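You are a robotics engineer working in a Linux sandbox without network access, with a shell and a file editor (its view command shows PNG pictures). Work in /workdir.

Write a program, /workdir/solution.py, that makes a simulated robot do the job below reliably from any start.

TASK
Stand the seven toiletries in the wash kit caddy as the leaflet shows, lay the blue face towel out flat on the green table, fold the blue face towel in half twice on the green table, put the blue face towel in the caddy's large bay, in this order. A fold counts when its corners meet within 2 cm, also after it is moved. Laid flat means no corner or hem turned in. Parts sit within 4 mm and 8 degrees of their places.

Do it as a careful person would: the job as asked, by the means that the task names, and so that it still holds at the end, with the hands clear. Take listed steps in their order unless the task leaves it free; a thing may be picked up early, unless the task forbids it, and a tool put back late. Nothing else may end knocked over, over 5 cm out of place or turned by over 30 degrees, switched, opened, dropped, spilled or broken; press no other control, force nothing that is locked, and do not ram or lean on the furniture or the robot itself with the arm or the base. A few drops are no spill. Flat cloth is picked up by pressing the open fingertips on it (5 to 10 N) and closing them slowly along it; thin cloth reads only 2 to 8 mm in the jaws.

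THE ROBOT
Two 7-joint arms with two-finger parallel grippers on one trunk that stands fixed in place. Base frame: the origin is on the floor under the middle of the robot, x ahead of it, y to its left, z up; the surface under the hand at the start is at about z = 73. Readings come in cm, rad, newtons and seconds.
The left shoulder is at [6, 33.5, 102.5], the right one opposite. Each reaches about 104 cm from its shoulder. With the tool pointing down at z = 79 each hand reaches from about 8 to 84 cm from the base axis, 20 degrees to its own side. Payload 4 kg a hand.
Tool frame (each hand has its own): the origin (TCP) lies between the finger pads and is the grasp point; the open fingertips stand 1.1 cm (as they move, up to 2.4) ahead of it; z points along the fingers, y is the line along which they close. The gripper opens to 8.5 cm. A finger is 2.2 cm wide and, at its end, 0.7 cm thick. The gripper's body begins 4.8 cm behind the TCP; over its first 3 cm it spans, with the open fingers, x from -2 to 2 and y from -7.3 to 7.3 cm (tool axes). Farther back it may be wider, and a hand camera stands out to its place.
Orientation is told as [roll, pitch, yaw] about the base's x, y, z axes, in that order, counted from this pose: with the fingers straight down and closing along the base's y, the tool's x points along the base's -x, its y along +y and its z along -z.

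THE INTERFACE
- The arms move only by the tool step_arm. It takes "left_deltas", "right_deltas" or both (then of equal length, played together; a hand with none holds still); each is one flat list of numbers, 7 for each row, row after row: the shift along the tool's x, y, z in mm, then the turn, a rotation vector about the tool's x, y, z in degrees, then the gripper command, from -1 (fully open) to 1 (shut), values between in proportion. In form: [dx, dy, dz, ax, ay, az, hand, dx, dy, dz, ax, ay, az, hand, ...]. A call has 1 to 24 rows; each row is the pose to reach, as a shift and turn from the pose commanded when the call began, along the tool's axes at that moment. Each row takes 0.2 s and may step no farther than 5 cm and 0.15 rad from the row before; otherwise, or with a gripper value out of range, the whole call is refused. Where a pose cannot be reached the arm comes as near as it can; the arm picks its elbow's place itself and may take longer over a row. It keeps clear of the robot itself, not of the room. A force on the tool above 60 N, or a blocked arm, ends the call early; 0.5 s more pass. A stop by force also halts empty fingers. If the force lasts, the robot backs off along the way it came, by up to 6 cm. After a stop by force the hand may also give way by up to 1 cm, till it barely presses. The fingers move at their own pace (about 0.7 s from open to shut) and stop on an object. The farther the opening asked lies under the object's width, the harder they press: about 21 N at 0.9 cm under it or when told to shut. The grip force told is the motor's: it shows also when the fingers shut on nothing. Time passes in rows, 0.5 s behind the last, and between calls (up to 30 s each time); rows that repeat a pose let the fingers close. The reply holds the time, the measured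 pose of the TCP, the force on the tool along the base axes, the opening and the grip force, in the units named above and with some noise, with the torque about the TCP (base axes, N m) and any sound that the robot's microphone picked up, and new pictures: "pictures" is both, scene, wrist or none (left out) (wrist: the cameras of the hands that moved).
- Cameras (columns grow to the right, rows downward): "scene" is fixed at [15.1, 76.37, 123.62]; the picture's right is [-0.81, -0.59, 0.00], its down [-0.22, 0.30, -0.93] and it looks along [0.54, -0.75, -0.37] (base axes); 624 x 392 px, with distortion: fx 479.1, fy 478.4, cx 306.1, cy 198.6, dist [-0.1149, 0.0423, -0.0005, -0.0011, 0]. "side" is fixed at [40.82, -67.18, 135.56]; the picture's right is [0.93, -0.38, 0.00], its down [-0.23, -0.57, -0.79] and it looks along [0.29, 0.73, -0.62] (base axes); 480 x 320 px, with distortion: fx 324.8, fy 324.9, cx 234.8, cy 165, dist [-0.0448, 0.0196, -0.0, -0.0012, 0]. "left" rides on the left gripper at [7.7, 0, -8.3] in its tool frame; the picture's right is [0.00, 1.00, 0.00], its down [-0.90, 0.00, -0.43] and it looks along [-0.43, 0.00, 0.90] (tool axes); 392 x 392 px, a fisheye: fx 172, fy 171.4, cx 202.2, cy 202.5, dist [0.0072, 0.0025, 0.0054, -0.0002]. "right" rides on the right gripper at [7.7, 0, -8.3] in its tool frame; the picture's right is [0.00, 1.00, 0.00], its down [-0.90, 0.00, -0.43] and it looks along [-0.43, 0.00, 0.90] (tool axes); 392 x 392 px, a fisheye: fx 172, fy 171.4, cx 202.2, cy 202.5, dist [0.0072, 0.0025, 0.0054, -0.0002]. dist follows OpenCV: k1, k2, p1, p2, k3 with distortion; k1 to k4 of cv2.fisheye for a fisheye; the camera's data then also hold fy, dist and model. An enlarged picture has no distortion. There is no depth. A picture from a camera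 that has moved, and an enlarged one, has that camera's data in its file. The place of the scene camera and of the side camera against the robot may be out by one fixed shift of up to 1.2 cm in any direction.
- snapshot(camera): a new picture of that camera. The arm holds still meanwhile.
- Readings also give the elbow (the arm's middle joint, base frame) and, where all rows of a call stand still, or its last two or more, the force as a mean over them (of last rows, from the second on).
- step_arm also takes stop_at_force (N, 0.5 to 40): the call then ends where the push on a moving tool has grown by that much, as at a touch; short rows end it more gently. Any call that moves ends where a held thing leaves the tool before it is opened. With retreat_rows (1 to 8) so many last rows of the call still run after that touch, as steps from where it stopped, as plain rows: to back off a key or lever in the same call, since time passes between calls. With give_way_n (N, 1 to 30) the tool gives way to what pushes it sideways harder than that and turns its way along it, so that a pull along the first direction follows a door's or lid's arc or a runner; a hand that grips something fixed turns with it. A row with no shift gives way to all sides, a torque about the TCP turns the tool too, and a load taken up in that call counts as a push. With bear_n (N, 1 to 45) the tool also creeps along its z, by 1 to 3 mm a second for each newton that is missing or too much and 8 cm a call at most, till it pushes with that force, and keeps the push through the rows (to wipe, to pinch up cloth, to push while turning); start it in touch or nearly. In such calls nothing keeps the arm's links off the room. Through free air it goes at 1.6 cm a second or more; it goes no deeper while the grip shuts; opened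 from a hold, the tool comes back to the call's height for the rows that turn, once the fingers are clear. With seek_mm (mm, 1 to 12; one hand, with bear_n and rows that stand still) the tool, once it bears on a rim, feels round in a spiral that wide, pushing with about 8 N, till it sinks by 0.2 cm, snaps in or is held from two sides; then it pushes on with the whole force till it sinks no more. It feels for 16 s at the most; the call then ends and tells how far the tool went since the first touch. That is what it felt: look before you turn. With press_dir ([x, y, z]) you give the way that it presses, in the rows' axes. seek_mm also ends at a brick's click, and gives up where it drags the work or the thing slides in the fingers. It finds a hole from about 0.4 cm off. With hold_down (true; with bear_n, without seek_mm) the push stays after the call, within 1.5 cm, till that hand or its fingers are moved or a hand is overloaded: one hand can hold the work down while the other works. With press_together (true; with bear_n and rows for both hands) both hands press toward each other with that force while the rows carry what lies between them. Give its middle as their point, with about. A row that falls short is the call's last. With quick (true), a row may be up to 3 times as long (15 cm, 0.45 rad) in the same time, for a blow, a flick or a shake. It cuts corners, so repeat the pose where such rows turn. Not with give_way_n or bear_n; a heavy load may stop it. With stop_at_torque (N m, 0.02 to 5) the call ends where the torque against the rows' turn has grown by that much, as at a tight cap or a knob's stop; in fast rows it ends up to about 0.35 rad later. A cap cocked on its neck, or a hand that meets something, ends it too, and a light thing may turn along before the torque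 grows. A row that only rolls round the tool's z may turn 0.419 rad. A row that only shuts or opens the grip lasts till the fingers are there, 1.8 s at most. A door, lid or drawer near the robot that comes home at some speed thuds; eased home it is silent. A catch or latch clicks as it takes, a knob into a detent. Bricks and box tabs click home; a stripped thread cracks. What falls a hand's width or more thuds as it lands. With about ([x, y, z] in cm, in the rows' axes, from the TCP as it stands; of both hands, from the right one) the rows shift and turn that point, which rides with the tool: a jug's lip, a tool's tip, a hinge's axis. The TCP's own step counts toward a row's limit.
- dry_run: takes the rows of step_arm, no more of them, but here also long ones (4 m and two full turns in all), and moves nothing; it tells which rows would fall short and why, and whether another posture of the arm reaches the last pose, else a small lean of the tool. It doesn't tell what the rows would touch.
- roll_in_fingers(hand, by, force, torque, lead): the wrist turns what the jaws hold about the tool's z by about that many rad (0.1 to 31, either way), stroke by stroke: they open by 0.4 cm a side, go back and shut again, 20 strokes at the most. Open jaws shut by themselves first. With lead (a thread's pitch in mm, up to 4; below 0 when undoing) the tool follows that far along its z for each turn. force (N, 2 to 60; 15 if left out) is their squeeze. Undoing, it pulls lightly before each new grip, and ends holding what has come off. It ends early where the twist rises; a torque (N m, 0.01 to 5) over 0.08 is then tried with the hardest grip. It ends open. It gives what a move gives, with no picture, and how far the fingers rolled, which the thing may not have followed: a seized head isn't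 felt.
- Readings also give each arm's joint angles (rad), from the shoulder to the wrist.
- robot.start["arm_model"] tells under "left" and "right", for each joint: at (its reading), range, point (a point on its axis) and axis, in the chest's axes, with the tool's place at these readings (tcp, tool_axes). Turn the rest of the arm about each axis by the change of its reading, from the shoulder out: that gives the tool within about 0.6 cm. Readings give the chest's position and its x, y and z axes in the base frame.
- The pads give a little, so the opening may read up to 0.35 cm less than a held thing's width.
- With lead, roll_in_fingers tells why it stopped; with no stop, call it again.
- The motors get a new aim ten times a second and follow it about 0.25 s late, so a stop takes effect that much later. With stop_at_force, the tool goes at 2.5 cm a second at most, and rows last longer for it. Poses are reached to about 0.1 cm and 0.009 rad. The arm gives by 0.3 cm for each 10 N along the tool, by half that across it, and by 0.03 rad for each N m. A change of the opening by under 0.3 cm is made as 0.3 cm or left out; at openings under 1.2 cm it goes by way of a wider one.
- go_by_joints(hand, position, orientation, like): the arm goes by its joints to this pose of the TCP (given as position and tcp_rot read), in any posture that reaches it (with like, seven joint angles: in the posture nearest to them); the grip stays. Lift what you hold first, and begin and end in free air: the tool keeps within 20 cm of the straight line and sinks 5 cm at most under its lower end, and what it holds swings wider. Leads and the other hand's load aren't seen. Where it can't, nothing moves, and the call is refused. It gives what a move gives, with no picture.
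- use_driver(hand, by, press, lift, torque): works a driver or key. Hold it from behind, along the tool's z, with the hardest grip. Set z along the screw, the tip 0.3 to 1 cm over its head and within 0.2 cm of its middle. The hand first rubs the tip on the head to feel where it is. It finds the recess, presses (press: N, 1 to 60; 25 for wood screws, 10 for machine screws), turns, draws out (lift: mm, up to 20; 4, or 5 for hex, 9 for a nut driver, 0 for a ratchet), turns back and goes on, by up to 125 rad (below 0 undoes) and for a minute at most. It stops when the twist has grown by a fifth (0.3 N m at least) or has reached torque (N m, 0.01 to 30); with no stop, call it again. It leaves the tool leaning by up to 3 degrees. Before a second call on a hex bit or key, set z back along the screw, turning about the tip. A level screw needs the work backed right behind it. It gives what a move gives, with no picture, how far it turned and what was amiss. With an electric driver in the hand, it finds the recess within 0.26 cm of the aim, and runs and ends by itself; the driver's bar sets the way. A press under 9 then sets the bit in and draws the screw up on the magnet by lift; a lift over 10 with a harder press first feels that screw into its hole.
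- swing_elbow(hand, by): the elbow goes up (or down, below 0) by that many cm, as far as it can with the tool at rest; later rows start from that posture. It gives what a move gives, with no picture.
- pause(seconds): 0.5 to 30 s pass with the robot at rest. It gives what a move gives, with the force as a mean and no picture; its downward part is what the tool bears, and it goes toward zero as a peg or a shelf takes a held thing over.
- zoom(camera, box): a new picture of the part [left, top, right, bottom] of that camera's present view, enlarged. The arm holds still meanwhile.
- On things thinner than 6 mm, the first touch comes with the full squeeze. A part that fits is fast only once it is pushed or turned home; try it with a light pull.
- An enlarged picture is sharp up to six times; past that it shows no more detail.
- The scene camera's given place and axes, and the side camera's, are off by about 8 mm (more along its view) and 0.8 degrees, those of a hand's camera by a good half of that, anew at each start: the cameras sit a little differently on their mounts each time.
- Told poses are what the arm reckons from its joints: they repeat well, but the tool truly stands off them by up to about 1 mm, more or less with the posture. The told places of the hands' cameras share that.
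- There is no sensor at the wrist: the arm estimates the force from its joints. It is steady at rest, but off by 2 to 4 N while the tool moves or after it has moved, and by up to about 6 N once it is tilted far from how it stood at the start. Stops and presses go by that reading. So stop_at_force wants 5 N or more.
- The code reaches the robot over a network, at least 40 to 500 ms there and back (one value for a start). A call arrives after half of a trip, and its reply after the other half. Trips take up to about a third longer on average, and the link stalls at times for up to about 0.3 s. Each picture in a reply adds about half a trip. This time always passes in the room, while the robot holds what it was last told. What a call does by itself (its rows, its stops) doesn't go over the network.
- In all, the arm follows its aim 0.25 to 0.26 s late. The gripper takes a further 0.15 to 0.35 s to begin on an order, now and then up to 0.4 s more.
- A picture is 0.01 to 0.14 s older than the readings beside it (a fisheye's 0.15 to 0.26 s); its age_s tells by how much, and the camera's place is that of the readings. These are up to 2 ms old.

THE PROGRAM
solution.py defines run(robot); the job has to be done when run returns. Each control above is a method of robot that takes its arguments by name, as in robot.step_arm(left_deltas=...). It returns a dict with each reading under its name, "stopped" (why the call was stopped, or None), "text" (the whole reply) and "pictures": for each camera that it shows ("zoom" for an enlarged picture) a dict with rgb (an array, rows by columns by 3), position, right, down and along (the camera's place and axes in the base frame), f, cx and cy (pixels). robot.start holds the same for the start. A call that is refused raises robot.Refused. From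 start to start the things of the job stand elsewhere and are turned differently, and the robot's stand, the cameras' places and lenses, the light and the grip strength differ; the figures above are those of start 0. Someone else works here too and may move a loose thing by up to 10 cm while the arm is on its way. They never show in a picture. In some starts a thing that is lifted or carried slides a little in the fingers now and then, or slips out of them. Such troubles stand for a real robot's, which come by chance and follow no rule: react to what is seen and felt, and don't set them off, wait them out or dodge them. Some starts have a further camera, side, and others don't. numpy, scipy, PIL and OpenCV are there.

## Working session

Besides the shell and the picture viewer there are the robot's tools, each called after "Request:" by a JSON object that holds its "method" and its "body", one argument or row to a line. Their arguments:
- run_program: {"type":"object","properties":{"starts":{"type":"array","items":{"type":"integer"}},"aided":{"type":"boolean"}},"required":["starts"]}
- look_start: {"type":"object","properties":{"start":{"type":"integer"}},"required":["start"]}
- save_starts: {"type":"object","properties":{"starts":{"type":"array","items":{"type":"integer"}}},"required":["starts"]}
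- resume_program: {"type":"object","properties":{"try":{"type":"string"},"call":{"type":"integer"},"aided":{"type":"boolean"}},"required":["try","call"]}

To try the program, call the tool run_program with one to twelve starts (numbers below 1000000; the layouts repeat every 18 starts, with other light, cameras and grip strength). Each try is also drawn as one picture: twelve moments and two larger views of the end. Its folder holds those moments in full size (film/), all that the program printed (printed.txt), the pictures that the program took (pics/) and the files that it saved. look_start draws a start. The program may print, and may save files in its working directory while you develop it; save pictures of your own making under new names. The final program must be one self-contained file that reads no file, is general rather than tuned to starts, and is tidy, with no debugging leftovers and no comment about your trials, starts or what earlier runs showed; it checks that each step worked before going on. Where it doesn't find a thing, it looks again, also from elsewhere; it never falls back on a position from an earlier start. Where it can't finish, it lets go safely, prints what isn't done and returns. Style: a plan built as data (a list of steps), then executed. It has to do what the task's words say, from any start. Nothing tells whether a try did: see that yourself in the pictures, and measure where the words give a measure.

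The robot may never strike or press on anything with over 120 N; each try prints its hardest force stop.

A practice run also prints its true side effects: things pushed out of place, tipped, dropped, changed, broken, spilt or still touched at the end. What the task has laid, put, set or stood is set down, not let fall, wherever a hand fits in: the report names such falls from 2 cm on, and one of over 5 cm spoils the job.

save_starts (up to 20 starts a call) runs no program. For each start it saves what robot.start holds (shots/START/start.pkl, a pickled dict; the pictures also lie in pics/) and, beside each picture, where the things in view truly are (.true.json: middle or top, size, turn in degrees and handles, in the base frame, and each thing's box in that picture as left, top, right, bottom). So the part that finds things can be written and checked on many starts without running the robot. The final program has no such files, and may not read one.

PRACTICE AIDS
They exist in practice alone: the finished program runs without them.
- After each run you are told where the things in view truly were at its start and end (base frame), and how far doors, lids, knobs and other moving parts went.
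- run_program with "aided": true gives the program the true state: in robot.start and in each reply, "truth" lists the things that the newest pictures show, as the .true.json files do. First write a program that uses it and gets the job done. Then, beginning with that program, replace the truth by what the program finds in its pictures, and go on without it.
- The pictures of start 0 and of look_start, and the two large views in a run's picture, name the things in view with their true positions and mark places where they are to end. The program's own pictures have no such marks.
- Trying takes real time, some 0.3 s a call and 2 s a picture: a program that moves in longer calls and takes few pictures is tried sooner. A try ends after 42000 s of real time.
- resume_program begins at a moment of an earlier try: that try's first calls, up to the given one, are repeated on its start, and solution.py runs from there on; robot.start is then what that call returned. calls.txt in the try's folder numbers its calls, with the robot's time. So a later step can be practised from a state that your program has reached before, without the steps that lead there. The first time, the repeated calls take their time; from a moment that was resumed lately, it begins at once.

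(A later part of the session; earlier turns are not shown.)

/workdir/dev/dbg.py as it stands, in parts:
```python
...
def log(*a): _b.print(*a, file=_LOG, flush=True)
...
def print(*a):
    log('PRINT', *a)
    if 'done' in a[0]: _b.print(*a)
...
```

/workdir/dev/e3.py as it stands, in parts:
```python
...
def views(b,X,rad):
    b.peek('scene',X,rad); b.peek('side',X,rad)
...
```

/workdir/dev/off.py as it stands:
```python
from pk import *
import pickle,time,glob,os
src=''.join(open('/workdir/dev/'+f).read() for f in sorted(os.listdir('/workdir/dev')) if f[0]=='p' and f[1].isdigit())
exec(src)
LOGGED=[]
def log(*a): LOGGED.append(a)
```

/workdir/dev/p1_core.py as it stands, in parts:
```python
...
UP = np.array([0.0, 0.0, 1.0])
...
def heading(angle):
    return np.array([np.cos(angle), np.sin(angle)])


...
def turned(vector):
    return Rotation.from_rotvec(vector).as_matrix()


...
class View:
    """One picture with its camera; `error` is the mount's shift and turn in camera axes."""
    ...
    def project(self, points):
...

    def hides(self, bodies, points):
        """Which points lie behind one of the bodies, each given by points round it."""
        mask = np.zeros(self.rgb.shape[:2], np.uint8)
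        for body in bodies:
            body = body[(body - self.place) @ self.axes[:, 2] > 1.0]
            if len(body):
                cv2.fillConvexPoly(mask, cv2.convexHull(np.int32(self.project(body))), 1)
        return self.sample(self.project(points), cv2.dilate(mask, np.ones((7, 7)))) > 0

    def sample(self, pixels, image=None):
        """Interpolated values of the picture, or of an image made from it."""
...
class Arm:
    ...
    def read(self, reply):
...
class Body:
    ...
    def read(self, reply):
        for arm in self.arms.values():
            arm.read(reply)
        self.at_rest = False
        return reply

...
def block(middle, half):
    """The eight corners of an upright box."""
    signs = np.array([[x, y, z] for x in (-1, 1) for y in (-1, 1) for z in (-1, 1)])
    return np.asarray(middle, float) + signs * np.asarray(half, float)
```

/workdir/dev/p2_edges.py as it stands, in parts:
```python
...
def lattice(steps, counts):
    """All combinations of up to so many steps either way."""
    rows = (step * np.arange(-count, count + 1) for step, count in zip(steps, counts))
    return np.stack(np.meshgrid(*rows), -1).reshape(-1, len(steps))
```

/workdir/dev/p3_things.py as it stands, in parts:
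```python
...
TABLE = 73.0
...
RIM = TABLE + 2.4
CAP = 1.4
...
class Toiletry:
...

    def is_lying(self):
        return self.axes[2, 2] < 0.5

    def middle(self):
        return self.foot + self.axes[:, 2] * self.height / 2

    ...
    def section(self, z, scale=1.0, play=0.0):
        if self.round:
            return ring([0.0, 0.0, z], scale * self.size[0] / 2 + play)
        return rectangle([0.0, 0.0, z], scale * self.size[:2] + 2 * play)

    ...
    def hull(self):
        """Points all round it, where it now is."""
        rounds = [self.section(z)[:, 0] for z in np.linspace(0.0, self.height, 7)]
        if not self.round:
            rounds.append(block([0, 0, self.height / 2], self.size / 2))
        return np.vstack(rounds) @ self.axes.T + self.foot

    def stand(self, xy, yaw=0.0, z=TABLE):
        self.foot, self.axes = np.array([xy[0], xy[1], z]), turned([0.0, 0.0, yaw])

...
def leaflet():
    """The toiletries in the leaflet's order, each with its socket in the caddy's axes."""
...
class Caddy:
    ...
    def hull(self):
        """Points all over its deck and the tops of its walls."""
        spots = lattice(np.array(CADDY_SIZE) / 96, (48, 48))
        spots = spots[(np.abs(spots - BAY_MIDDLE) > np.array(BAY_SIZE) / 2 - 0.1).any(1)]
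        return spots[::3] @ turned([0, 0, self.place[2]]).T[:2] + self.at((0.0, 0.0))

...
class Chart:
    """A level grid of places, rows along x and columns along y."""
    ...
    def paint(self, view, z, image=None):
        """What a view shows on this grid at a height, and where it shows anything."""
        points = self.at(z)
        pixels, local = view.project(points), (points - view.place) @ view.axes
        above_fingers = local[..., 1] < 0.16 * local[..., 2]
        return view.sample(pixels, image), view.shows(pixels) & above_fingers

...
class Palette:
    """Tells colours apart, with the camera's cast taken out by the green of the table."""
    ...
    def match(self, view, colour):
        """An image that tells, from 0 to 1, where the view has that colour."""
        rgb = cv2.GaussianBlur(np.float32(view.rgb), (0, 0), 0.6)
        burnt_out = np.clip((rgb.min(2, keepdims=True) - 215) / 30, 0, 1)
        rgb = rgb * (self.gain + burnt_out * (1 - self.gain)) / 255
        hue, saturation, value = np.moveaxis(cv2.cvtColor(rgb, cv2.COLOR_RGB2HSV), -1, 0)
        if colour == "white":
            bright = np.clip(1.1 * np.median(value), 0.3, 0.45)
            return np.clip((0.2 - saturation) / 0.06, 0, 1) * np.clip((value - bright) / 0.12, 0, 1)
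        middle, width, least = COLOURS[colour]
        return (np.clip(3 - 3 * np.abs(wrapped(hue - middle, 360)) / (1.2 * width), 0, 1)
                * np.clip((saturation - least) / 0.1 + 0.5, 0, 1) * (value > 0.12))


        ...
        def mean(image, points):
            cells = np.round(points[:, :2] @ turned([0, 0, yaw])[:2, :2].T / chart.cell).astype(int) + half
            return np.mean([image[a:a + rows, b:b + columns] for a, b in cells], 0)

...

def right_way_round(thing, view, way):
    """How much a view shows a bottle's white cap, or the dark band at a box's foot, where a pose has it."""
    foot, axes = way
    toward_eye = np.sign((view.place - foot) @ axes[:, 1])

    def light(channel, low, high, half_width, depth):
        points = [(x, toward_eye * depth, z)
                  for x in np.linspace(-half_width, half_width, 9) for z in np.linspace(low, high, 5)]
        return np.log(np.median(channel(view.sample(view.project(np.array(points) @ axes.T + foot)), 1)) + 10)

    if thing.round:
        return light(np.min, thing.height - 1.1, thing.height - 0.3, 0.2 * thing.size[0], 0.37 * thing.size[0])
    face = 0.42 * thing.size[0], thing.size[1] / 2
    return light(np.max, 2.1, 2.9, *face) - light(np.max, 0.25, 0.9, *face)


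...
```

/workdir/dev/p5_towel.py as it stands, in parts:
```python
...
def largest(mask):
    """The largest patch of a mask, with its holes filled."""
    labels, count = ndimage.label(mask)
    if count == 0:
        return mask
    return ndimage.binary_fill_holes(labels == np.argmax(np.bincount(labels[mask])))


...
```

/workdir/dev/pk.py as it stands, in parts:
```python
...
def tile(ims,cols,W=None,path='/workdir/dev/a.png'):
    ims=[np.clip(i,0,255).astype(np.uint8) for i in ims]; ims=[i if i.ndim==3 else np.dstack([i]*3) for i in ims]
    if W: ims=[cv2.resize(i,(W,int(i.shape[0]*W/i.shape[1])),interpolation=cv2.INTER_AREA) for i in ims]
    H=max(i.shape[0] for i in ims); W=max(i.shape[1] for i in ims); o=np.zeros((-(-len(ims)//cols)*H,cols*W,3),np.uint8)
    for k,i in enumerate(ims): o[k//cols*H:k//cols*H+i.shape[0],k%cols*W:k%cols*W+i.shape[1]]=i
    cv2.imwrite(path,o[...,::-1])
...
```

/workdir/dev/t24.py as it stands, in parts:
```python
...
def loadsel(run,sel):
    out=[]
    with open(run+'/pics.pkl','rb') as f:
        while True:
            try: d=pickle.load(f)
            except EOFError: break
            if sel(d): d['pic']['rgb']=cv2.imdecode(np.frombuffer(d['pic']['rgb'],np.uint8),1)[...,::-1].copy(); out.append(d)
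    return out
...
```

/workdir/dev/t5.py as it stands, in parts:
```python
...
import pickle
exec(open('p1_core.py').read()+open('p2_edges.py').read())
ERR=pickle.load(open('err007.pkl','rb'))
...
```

View /workdir/dev/a.png

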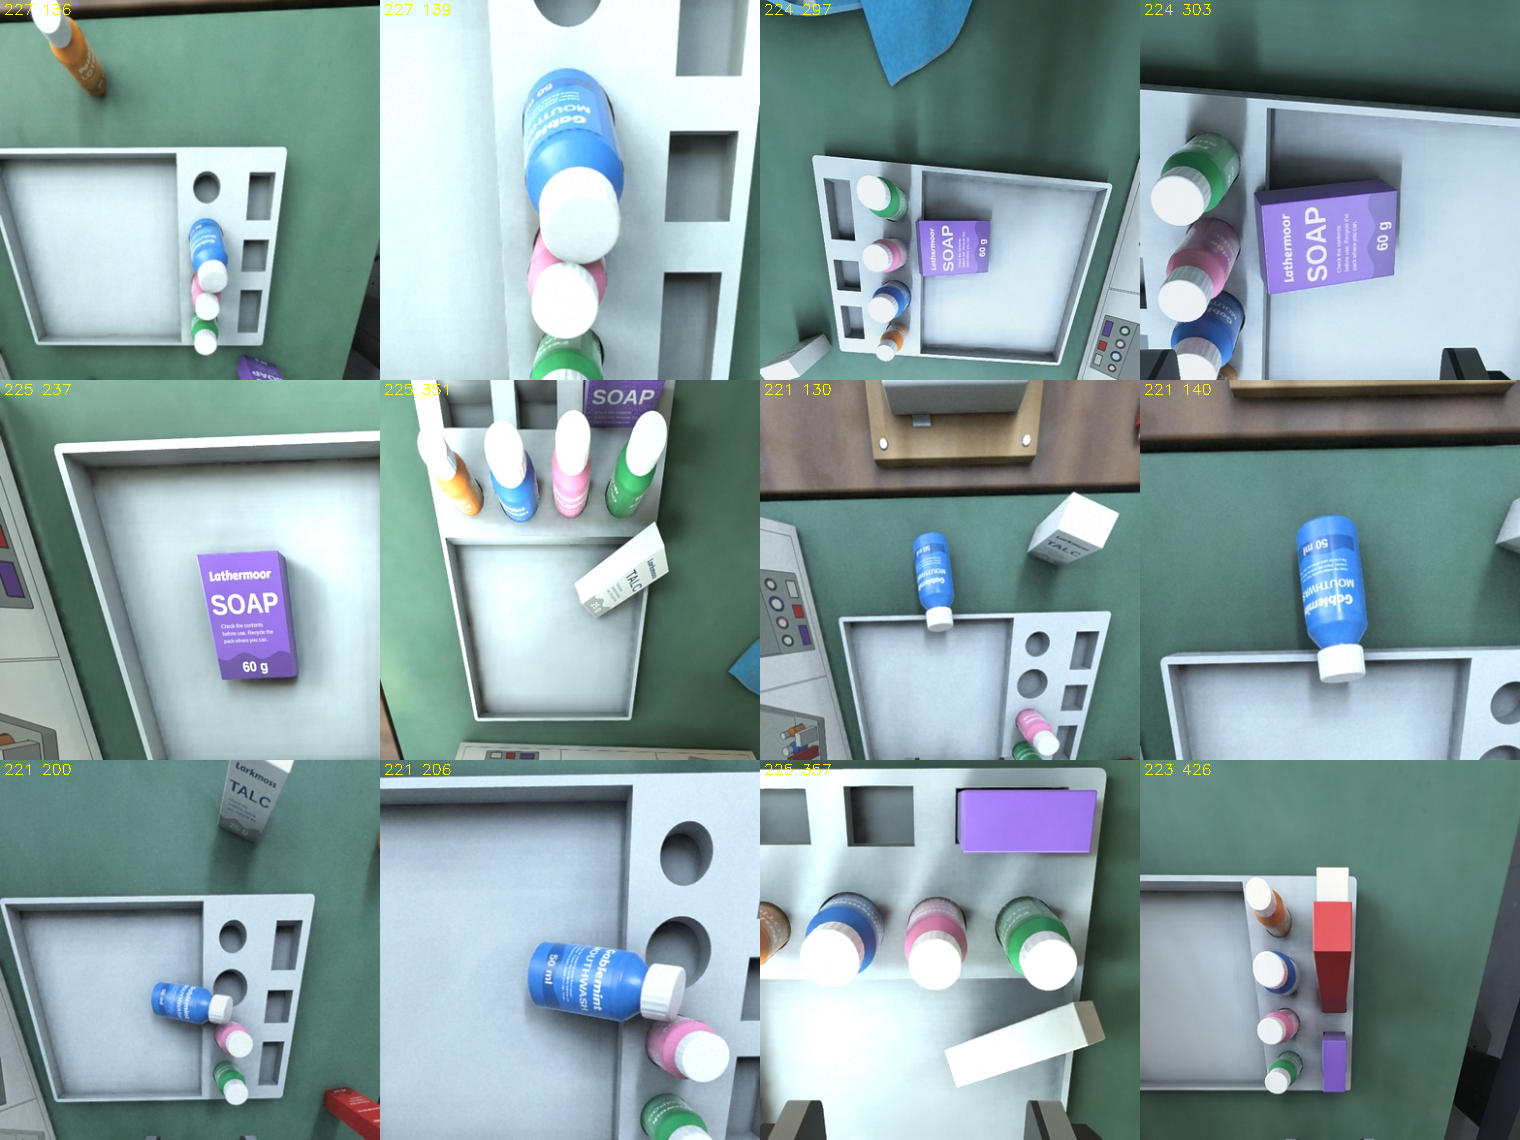

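```bash
cd /workdir/dev && cp p3_things.py old_p3_v14.txt && cp p4_toiletries.py old_p4_v14.txt && python3 - <<'E'
s=open('p3_things.py').read()
s=s.replace('''    def is_lying(self):
        return self.axes[2, 2] < 0.5
''','''    def has_fallen(self):
        return self.axes[2, 2] < 0.98
''')
s=s.replace('''    def stand(self, xy, yaw=0.0, z=TABLE):''','''    def skin(self):
        """Points on the edges of its coloured part, in its own axes."""
        if self.round:
            rings = ((0.0, 0.97), (2.5, 1.0), (self.height - CAP - 1.3, 1.0), (self.height - CAP - 0.1, 0.76))
            return np.vstack([self.section(z, scale)[::2, 0] for z, scale in rings])
        grid = lattice((0.25, 0.5, 0.25), (2, 1, 2))
        return (grid[(np.abs(grid) == 0.5).sum(1) > 1] + 0.5 * UP) * self.size

    def stand(self, xy, yaw=0.0, z=TABLE):''')
s=s.replace('''def right_way_round(''','''def outside_colour(thing, view, palette, others):
    """An image that tells how far each pixel lies outside the thing's colour; little where it might be hidden."""
    scale = (view.place[2] - RIM) / view.focal[0]
    mask = ndimage.binary_closing(palette.match(view, thing.colour) > 0.4, iterations=int(0.45 / scale) + 1)
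    mask = ndimage.binary_fill_holes(mask)
    outside = scale * (ndimage.distance_transform_edt(~mask) - ndimage.distance_transform_edt(mask))
    return np.clip(outside + 0.15, 0.0, np.where(view.covered_by(others), 0.4, 2.0))


def fit_fallen(thing, views, palette, xy, others):
    """Fits a coloured thing, in any pose near a place, into its outlines in several views.

    Returns its foot and axes either way round, or None.
    """
    images, skin = [outside_colour(thing, view, palette, others) for view in views], thing.skin()
    centre, chance, count = skin.mean(0), np.random.default_rng(0), 1200
    middles = np.append(xy, RIM + 1.0) + chance.normal(size=(count, 3)) * 1.5
    turns = Rotation.from_quat(chance.normal(size=(count, 4))).as_matrix()
    for spread in np.geomspace(0.8, 0.02, 30):
        middles = middles + chance.normal(size=(count, 3)) * spread
        turns = turned(chance.normal(size=(count, 3)) * spread * 0.4) @ turns
        placings = (skin - centre) @ np.swapaxes(turns, 1, 2) + middles[:, None]
        costs = np.mean([view.sample(view.project(placings), image).mean(1) for view, image in zip(views, images)], 0)
        fittest = np.argsort(costs)[:count // 6].repeat(6)
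        middles, turns = middles[fittest], turns[fittest]
    log('fit_fallen',thing.name,middles[0],turns[0][:,2],round(costs.min(),3))  #DBG
    if costs.min() > 0.3:
        return None
    return [(middles[0] - axes @ centre, axes) for axes in (turns[0], turns[0] * [1, -1, -1])]


def right_way_round(''')
open('p3_things.py','w').write(s)
s=open('p1_core.py').read()
s=s.replace('''    def hides(self, bodies, points):
        """Which points lie behind one of the bodies, each given by points round it."""
''','''    def covered_by(self, bodies):
        """An image of where the bodies show, each given by points round it."""
''').replace('''        return self.sample(self.project(points), cv2.dilate(mask, np.ones((7, 7)))) > 0
''','''        return cv2.dilate(mask, np.ones((7, 7)))

    def hides(self, bodies, points):
        return self.sample(self.project(points), self.covered_by(bodies)) > 0
''')
open('p1_core.py','w').write(s)
E
cat > t26.py <<'E'
from t24 import *
ims=[]
def pal(run):
    d=loadsel(run,lambda d:'calibrate<find' in d['by'] and d['n']<12)[0]; v=View(d['pic']); c=[t for k,t in d['truth'].items() if 'caddy' in k][0]['centre']
    ch=Chart(np.array(c[:2])-25,np.array(c[:2])+25,.5); col,seen=ch.paint(v,TABLE); g=seen&(col[...,1]>1.1*col[...,0])&(col[...,1]>.95*col[...,2])&(np.abs(ch.xy-c[:2]).max(2)<20); return Palette(np.median(col[g],0))
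def others(d,nm):
    o=[]
    for t in leaflet():
        T=d['truth'].get(t.name)
        if T and t.name!=nm and T['tilt']<10: t.stand(T['centre'][:2],np.radians(T['yaw'])+np.pi/2*0,T['centre'][2]-t.height/2); o.append(t.hull())
    return o
if __name__=='__main__':
  for run,ns,nm in (('014_start227',(136,139,143),'mouthwash bottle'),('014_start224',(297,300,303),'soap box'),('014_start225',(227,234,237),'soap box'),('014_start225',(204,211,214),'soap box'),('014_start221',(130,140,143),'mouthwash bottle'),('014_start221',(200,203,206),'mouthwash bottle'),('014_start223',(426,451,454,457),'toothpaste box'),('014_start223',(341,344,347),'toothpaste box'),('014_start219',(94,97,100),'shampoo bottle'),('014_start219',(114,146,119),'shampoo bottle'),('014_start224',(162,165,168),'lotion bottle'),('014_start227',(219,222,225),'lotion bottle')):
    run='/workdir/runs/'+run; D=loadsel(run,lambda d:d['kind']=='zoom' and d['n'] in ns); T=D[-1]['truth'][nm]
    thing=[t for t in leaflet() if t.name==nm][0]; views=[View(d['pic'],d['err']['right']) for d in D]; P=pal(run); t0=time.time()
    ways=fit_fallen(thing,views,P,np.array(T['centre'][:2])+[1,-1],others(D[-1],nm))
    if ways is None: print('none',LOGGED[-1]); continue
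    thing.foot,thing.axes=ways[0]; rw=[sum(right_way_round(thing,v,w) for v in views) for w in ways]
    if not thing.round: thing.foot,thing.axes=ways[int(np.argmax(rw))]
    print(run[-3:],nm[:5],'err',thing.middle()-T['centre'],'tilt',round(np.degrees(np.arccos(thing.axes[2,2]))),T['tilt'],'cost',LOGGED[-1][-1],np.array(rw),thing.axes[2,:2],round(time.time()-t0,1))
    im=views[-1].rgb.copy()
    for p in views[-1].project(thing.skin()@thing.axes.T+thing.foot): cv2.circle(im,tuple(int(round(x)) for x in p),1,(255,255,0),-1)
    ims.append(cv2.resize(im,(380,380)))
  tile(ims,4)
E
python3 t26.py
```

```text
none ('fit_fallen', 'mouthwash bottle', array([ 54.72, -23.05,  71.36]), array([ 0.02, -0.2 ,  0.98]), np.float32(0.4))
224 soap  err [-0.29 -0.53 -1.89] tilt 168 73 cost 0.0 [0.04 0.  ] [ 0.19 -0.1 ] 0.4
225 soap  err [ 0.8  -0.65 -3.13] tilt 8 90 cost 0.0 [-0.11  0.09] [0.09 0.1 ] 0.5
225 soap  err [ 0.43  0.43 -6.84] tilt 4 90 cost 0.0 [0.11 0.07] [-0.    0.07] 0.5
221 mouth err [ 0.02 -0.32 -1.07] tilt 1 70 cost 0.123 [13.14 13.82] [-0.02 -0.02] 0.7
221 mouth err [-0.65  0.05 -8.62] tilt 5 62 cost 0.004 [12.6  12.64] [ 0.08 -0.02] 0.8
223 tooth err [  0.21  -1.31 -11.43] tilt 174 23 cost 0.0 [0. 0.] [-0.1  0. ] 0.6
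223 tooth err [-0.06  0.3  -1.85] tilt 111 90 cost 0.058 [ 0.24 -0.05] [0.93 0.04] 0.5
219 shamp err [-0.1  -2.   -6.94] tilt 5 91 cost 0.003 [14.46 14.9 ] [ 0.05 -0.07] 0.7
none ('fit_fallen', 'shampoo bottle', array([ 64.  , -30.74,  75.57]), array([-0.18, -0.15,  0.97]), np.float32(1.369))
224 lotio err [ 0.22 -1.88 -6.64] tilt 2 91 cost 0.0 [13.79 13.87] [0.   0.03] 0.7
227 lotio err [ 0.86 -2.86 -7.  ] tilt 4 91 cost 0.104 [13.82 13.76] [0.06 0.05] 0.8
```

```bash
cd /workdir/dev && python3 - <<'E'
s=open('p3_things.py').read()
a=s.index('def outside_colour('); b=s.index('def right_way_round(')
s=s[:a]+'''def patch_in(view, palette, colour, xy):
    """The pixels of the largest patch of a colour round a place, and their size there."""
    scale = (np.append(xy, RIM) - view.place) @ view.axes[:, 2] / view.focal[0]
    near = view.covered_by([block([*xy, RIM + 2.5], [6.5, 6.5, 5.0])])
    mask = ndimage.binary_opening(palette.match(view, colour) * near > 0.45)
    mask &= largest(ndimage.binary_dilation(mask, iterations=int(0.5 / scale) + 1))
    return np.argwhere(mask)[:, ::-1], scale


def fit_fallen(thing, views, palette, xy):
    """Fits a coloured thing, in any pose near a place, to how far its colour reaches all ways in several views.

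    Returns its foot and axes either way round, or None.
    """
    ways, skin, reaches = heading(np.arange(20) * np.pi / 10), thing.skin(), []
    for view in views:
        pixels, scale = patch_in(view, palette, thing.colour, xy)
        if len(pixels) * scale ** 2 > 2.0:
            reaches.append((view, (pixels @ ways).max(0) + 0.5, scale))
    if len(reaches) < 2:
        return None
    centre, chance, count = skin.mean(0), np.random.default_rng(0), 900
    middles = np.append(xy, RIM + 1.0) + chance.normal(size=(count, 3))
    turns = Rotation.from_quat(chance.normal(size=(count, 4))).as_matrix()
    for spread in np.geomspace(0.8, 0.02, 36):
        middles = middles + chance.normal(size=(count, 3)) * spread
        turns = turned(chance.normal(size=(count, 3)) * spread * 0.4) @ turns
        points = (skin - centre) @ np.swapaxes(turns, 1, 2) + middles[:, None]
        misses = np.hstack([((view.project(points) @ ways).max(1) - reach) * scale for view, reach, scale in reaches])
        costs = np.log1p(np.abs(misses) / 0.2).mean(1) + 0.3 * np.maximum(TABLE - points[..., 2].min(1), 0)
        fittest = np.argsort(costs)[:count // 5].repeat(5)
        middles, turns = middles[fittest], turns[fittest]
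    log('fit_fallen',thing.name,middles[0],turns[0][:,2],round(costs.min(),3))  #DBG
    if costs.min() > 0.9:
        return None
    return [(middles[0] - axes @ centre, axes) for axes in (turns[0], turns[0] * [1, -1, -1])]


'''+s[b:]
open('p3_things.py','w').write(s)
E
sed -i 's/,others(D\[-1\],nm))/)/' t26.py; python3 t26.py
```

```text
Traceback (most recent call last):
  File "/workdir/dev/t26.py", line 17, in <module>
    if ways is None: print('none',LOGGED[-1]); continue
                                  ~~~~~~^^^^
IndexError: list index out of range
```

```bash
cd /workdir/dev && sed -i "s/print('none',LOGGED\[-1\])/print('none',run,LOGGED[-1:])/" t26.py; python3 t26.py; python3 - <<'E'
from t26 import *
for run,n,px in (('014_start227',139,(200,150)),('014_start227',136,(213,250)),('014_start221',206,(200,215)),('014_start221',140,(195,200))):
    run='/workdir/runs/'+run; d=loadsel(run,lambda d:d['n']==n)[0]; P=pal(run); rgb=d['pic']['rgb'][px[1]-10:px[1]+10,px[0]-10:px[0]+10].reshape(-1,3)
    m=np.median(rgb,0); print(P.gain,m,cv2.cvtColor(np.float32([[m*P.gain/255]]),cv2.COLOR_RGB2HSV))
E
```

```text
none /workdir/runs/014_start227 []
224 soap  err [-0.06 -0.08 -0.58] tilt 78 73 cost 0.328 [-0.03  0.36] [-0.02 -0.98] 0.6
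225 soap  err [ 0.01 -0.1  -0.36] tilt 90 90 cost 0.199 [ 0.87 -0.15] [-0.02 -1.  ] 0.6
225 soap  err [ 0.13 -0.08 -0.25] tilt 89 90 cost 0.178 [0.63 0.03] [ 0. -1.] 0.6
221 mouth err [ 0.05 -0.58  1.57] tilt 43 70 cost 0.321 [12.92 14.2 ] [-0.53 -0.43] 0.8
221 mouth err [ 0.49 -0.2   0.74] tilt 40 62 cost 0.255 [13.96 13.08] [ 0.62 -0.17] 1.0
223 tooth err [ 0.  -0.3 -0.8] tilt 20 23 cost 0.245 [-0.59  0.06] [-0.34  0.01] 0.8
223 tooth err [ 0.02 -0.05 -0.22] tilt 90 90 cost 0.298 [-0.07  0.25] [-1.   -0.03] 0.6
219 shamp err [ 0.06 -0.07  0.73] tilt 125 91 cost 0.29 [16.19 13.12] [-0.81  0.12] 1.0
none /workdir/runs/014_start219 [('fit_fallen', 'shampoo bottle', array([ 63.29, -30.52,  75.77]), array([-0.08, -0.82, -0.57]), np.float64(0.29))]
224 lotio err [-0.02 -0.04  0.66] tilt 125 91 cost 0.229 [16.56 14.12] [-0.1   0.82] 0.9
227 lotio err [-0.07  0.16  0.77] tilt 126 91 cost 0.182 [16.68 14.14] [0.58 0.57] 0.7
[0.86 1.   0.87] [105. 195. 255.] [[[192.45   0.59   0.87]]]
[0.86 1.   0.87] [126. 193. 253.] [[[194.78   0.51   0.87]]]
[1.07 1.   0.92] [145. 196. 252.] [[[208.02   0.33   0.91]]]
[1.07 1.   0.92] [150. 205. 253.] [[[203.06   0.31   0.91]]]
```

```bash
cd /workdir/dev && cat > t27.py <<'E'
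from t26 import *
ims=[]
for run,n,nm in (('014_start227',136,'blue'),('014_start221',206,'blue'),('014_start219',100,'green'),('014_start224',168,'orange'),('014_start227',225,'orange'),('014_start224',303,'purple'),('013_start198',None,'pink')):
    run='/workdir/runs/'+run
    d=loadsel(run,lambda d:d['n']==n)[0] if n else [d for d in loadsel(run,lambda d:d['kind']=='zoom' and d['n']>93)][2]
    P=pal(run); v=View(d['pic']); hsv=cv2.cvtColor(np.float32(v.rgb)*P.gain/255,cv2.COLOR_RGB2HSV)
    ims.append([cv2.resize(x,(260,260)) for x in (v.rgb,np.uint8(255*P.match(v,nm)),np.uint8(255*np.clip(hsv[...,1],0,1)))])
tile([i[k] for k in range(3) for i in ims],len(ims))
E
python3 t27.py
```

```text
(no output)
```

View /workdir/dev/a.png

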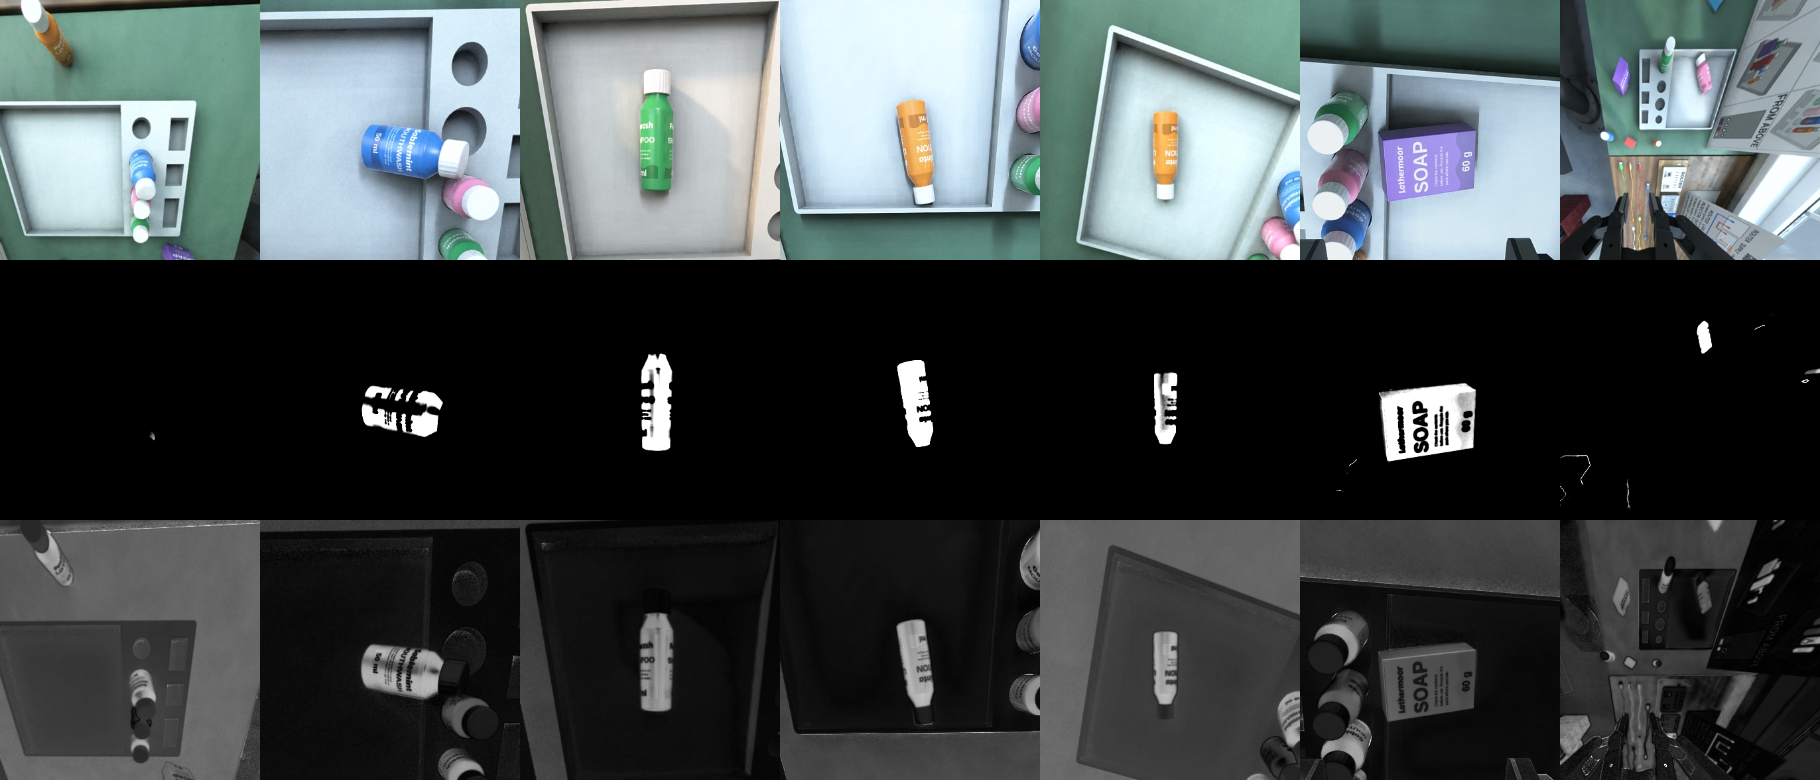

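```bash
cd /workdir/dev && cat > t28.py <<'E'
from t26 import *
for run,n,nm,yaw in (('014_start219',97,'shampoo bottle',-94),('014_start224',165,'lotion bottle',97),('014_start227',222,'lotion bottle',109),('014_start223',None,'mouthwash bottle',92)):
    run='/workdir/runs/'+run
    D=[d for d in loadsel(run,lambda d:'view_of' in d['by']) if d['truth'][nm]['tilt']>85]
    d=[x for x in D if x['n']==n][0] if n else D[4]
    T=d['truth'][nm]; P=pal(run); v=View(d['pic'],d['err']['right']); thing=[t for t in leaflet() if t.name==nm][0]
    a=np.append(heading(np.radians(yaw)),0); b=np.cross(UP,a); m=P.match(v,thing.colour); o=[]
    for z in np.arange(-.4,thing.height+.1,.2):
        ys=np.arange(-2,2,.02); s=v.sample(v.project(T['centre']+a*(z-thing.height/2)+ys[:,None]*b),m)>.45
        o.append(f'{thing.height-z:.1f}:{np.ptp(ys[s])/thing.size[0]:.2f}' if s.any() else f'{thing.height-z:.1f}:-')
    print(nm,' '.join(o[:5]),'...',' '.join(o[-19:]))
E
python3 t28.py; grep -h "^colours" ../runs/014_start227/log.txt | tr '\n' ' '
```

```text
shampoo bottle 9.2:- 9.0:- 8.8:0.63 8.6:0.90 8.4:0.91 ... 3.6:0.46 3.4:0.90 3.2:0.91 3.0:0.91 2.8:0.91 2.6:0.89 2.4:0.82 2.2:0.74 2.0:0.66 1.8:0.58 1.6:0.53 1.4:- 1.2:- 1.0:- 0.8:- 0.6:- 0.4:- 0.2:- 0.0:-
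lotion bottle 8.4:- 8.2:0.11 8.0:0.88 7.8:0.94 7.6:0.95 ... 3.6:0.46 3.4:0.93 3.2:0.95 3.0:0.96 2.8:0.94 2.6:0.89 2.4:0.80 2.2:0.72 2.0:0.64 1.8:0.58 1.6:0.53 1.4:- 1.2:- 1.0:- 0.8:- 0.6:- 0.4:- 0.2:- 0.0:-
lotion bottle 8.4:- 8.2:- 8.0:- 7.8:0.75 7.6:0.91 ... 3.6:0.27 3.4:0.25 3.2:0.83 3.0:0.93 2.8:0.93 2.6:0.92 2.4:0.88 2.2:0.79 2.0:0.72 1.8:0.63 1.6:0.58 1.4:0.42 1.2:- 1.0:- 0.8:- 0.6:- 0.4:- 0.2:- 0.0:-
mouthwash bottle 8.2:- 8.0:0.52 7.8:0.90 7.6:0.95 7.4:0.95 ... 3.6:0.49 3.4:0.92 3.2:0.96 3.0:0.94 2.8:0.94 2.6:0.89 2.4:0.79 2.2:0.72 2.0:0.64 1.8:0.56 1.6:0.54 1.4:- 1.2:- 1.0:- 0.8:- 0.6:- 0.4:- 0.2:- -0.0:-
colours 1.0 0.55 colours 1.0 0.52 colours 1.0 0.46 colours 1.0 0.53 colours 1.0 0.37 colours 1.0 0.27 colours 1.0 0.28 colours 1.0 0.22 colours 1.0 0.21 colours 1.0 0.28 colours 1.0 0.21 colours 1.0 0.26 colours 1.0 0.16 colours 1.0 0.28 colours 1.0 0.21 colours 1.0 0.28 colours 1.0 0.2 colours 1.0 0.22 colours 1.0 0.48 colours 0.96 0.26 colours 1.0 0.0 colours 1.0 0.0 colours 1.0 0.17 colours 1.0 0.51 colours 1.0 0.53 colours 1.0 0.53 colours 1.0 1.0 colours 1.0 1.0 colours 1.0 1.0 colours 1.0 1.0 colours 1.0 1.0 colours 1.0 1.0 colours 1.0 1.0 
```

```bash
cd /workdir/dev && python3 - <<'E'
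s=open('p3_things.py').read()
s=s.replace("rings = ((0.0, 0.97), (2.5, 1.0), (self.height - CAP - 1.3, 1.0), (self.height - CAP - 0.1, 0.76))","rings = ((0.0, 0.88), (0.4, 0.96), (self.height - CAP - 1.3, 0.96), (self.height - CAP - 0.1, 0.54))")
s=s.replace('''        burnt_out = np.clip((rgb.min(2, keepdims=True) - 215) / 30, 0, 1)
''','''        burnt_out, glaring = np.clip((rgb.min(2, keepdims=True) - 215) / 30, 0, 1), rgb.max(2) > 240
''').replace("/ (1.2 * width), 0, 1)","/ (1.2 * width + 18 * glaring), 0, 1)")
open('p3_things.py','w').write(s)
E
python3 t26.py
```

```text
none /workdir/runs/014_start227 [('fit_fallen', 'mouthwash bottle', array([ 53.83, -28.42,  76.08]), array([0.04, 0.08, 1.  ]), np.float64(0.952))]
224 soap  err [-0.06 -0.08 -0.58] tilt 78 73 cost 0.328 [-0.03  0.36] [-0.02 -0.98] 0.6
225 soap  err [ 0.01 -0.1  -0.36] tilt 90 90 cost 0.199 [ 0.87 -0.15] [-0.02 -1.  ] 0.6
225 soap  err [ 0.13 -0.08 -0.25] tilt 89 90 cost 0.178 [0.63 0.03] [ 0. -1.] 0.6
221 mouth err [ 0.14 -2.03  0.62] tilt 130 70 cost 0.372 [13.89 12.88] [ 0.62 -0.45] 1.0
221 mouth err [ 0.23 -0.15  0.33] tilt 51 62 cost 0.301 [13.18 15.41] [-0.77 -0.12] 1.0
223 tooth err [ 0.  -0.3 -0.8] tilt 20 23 cost 0.245 [-0.59  0.06] [-0.34  0.01] 0.8
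223 tooth err [ 0.02 -0.05 -0.22] tilt 90 90 cost 0.298 [-0.07  0.25] [-1.   -0.03] 0.6
219 shamp err [ 0.05 -0.05 -0.41] tilt 89 91 cost 0.16 [16.63 15.26] [ 0.87 -0.5 ] 1.0
none /workdir/runs/014_start219 [('fit_fallen', 'shampoo bottle', array([ 63.35, -29.9 ,  74.38]), array([-0.11, -0.99,  0.02]), np.float64(0.16))]
224 lotio err [-0.   -0.06 -0.22] tilt 93 91 cost 0.097 [16.53 16.24] [0.4  0.91] 1.0
227 lotio err [-0.08  0.2   0.09] tilt 112 91 cost 0.193 [16.71 16.28] [ 0.23 -0.9 ] 1.0
```

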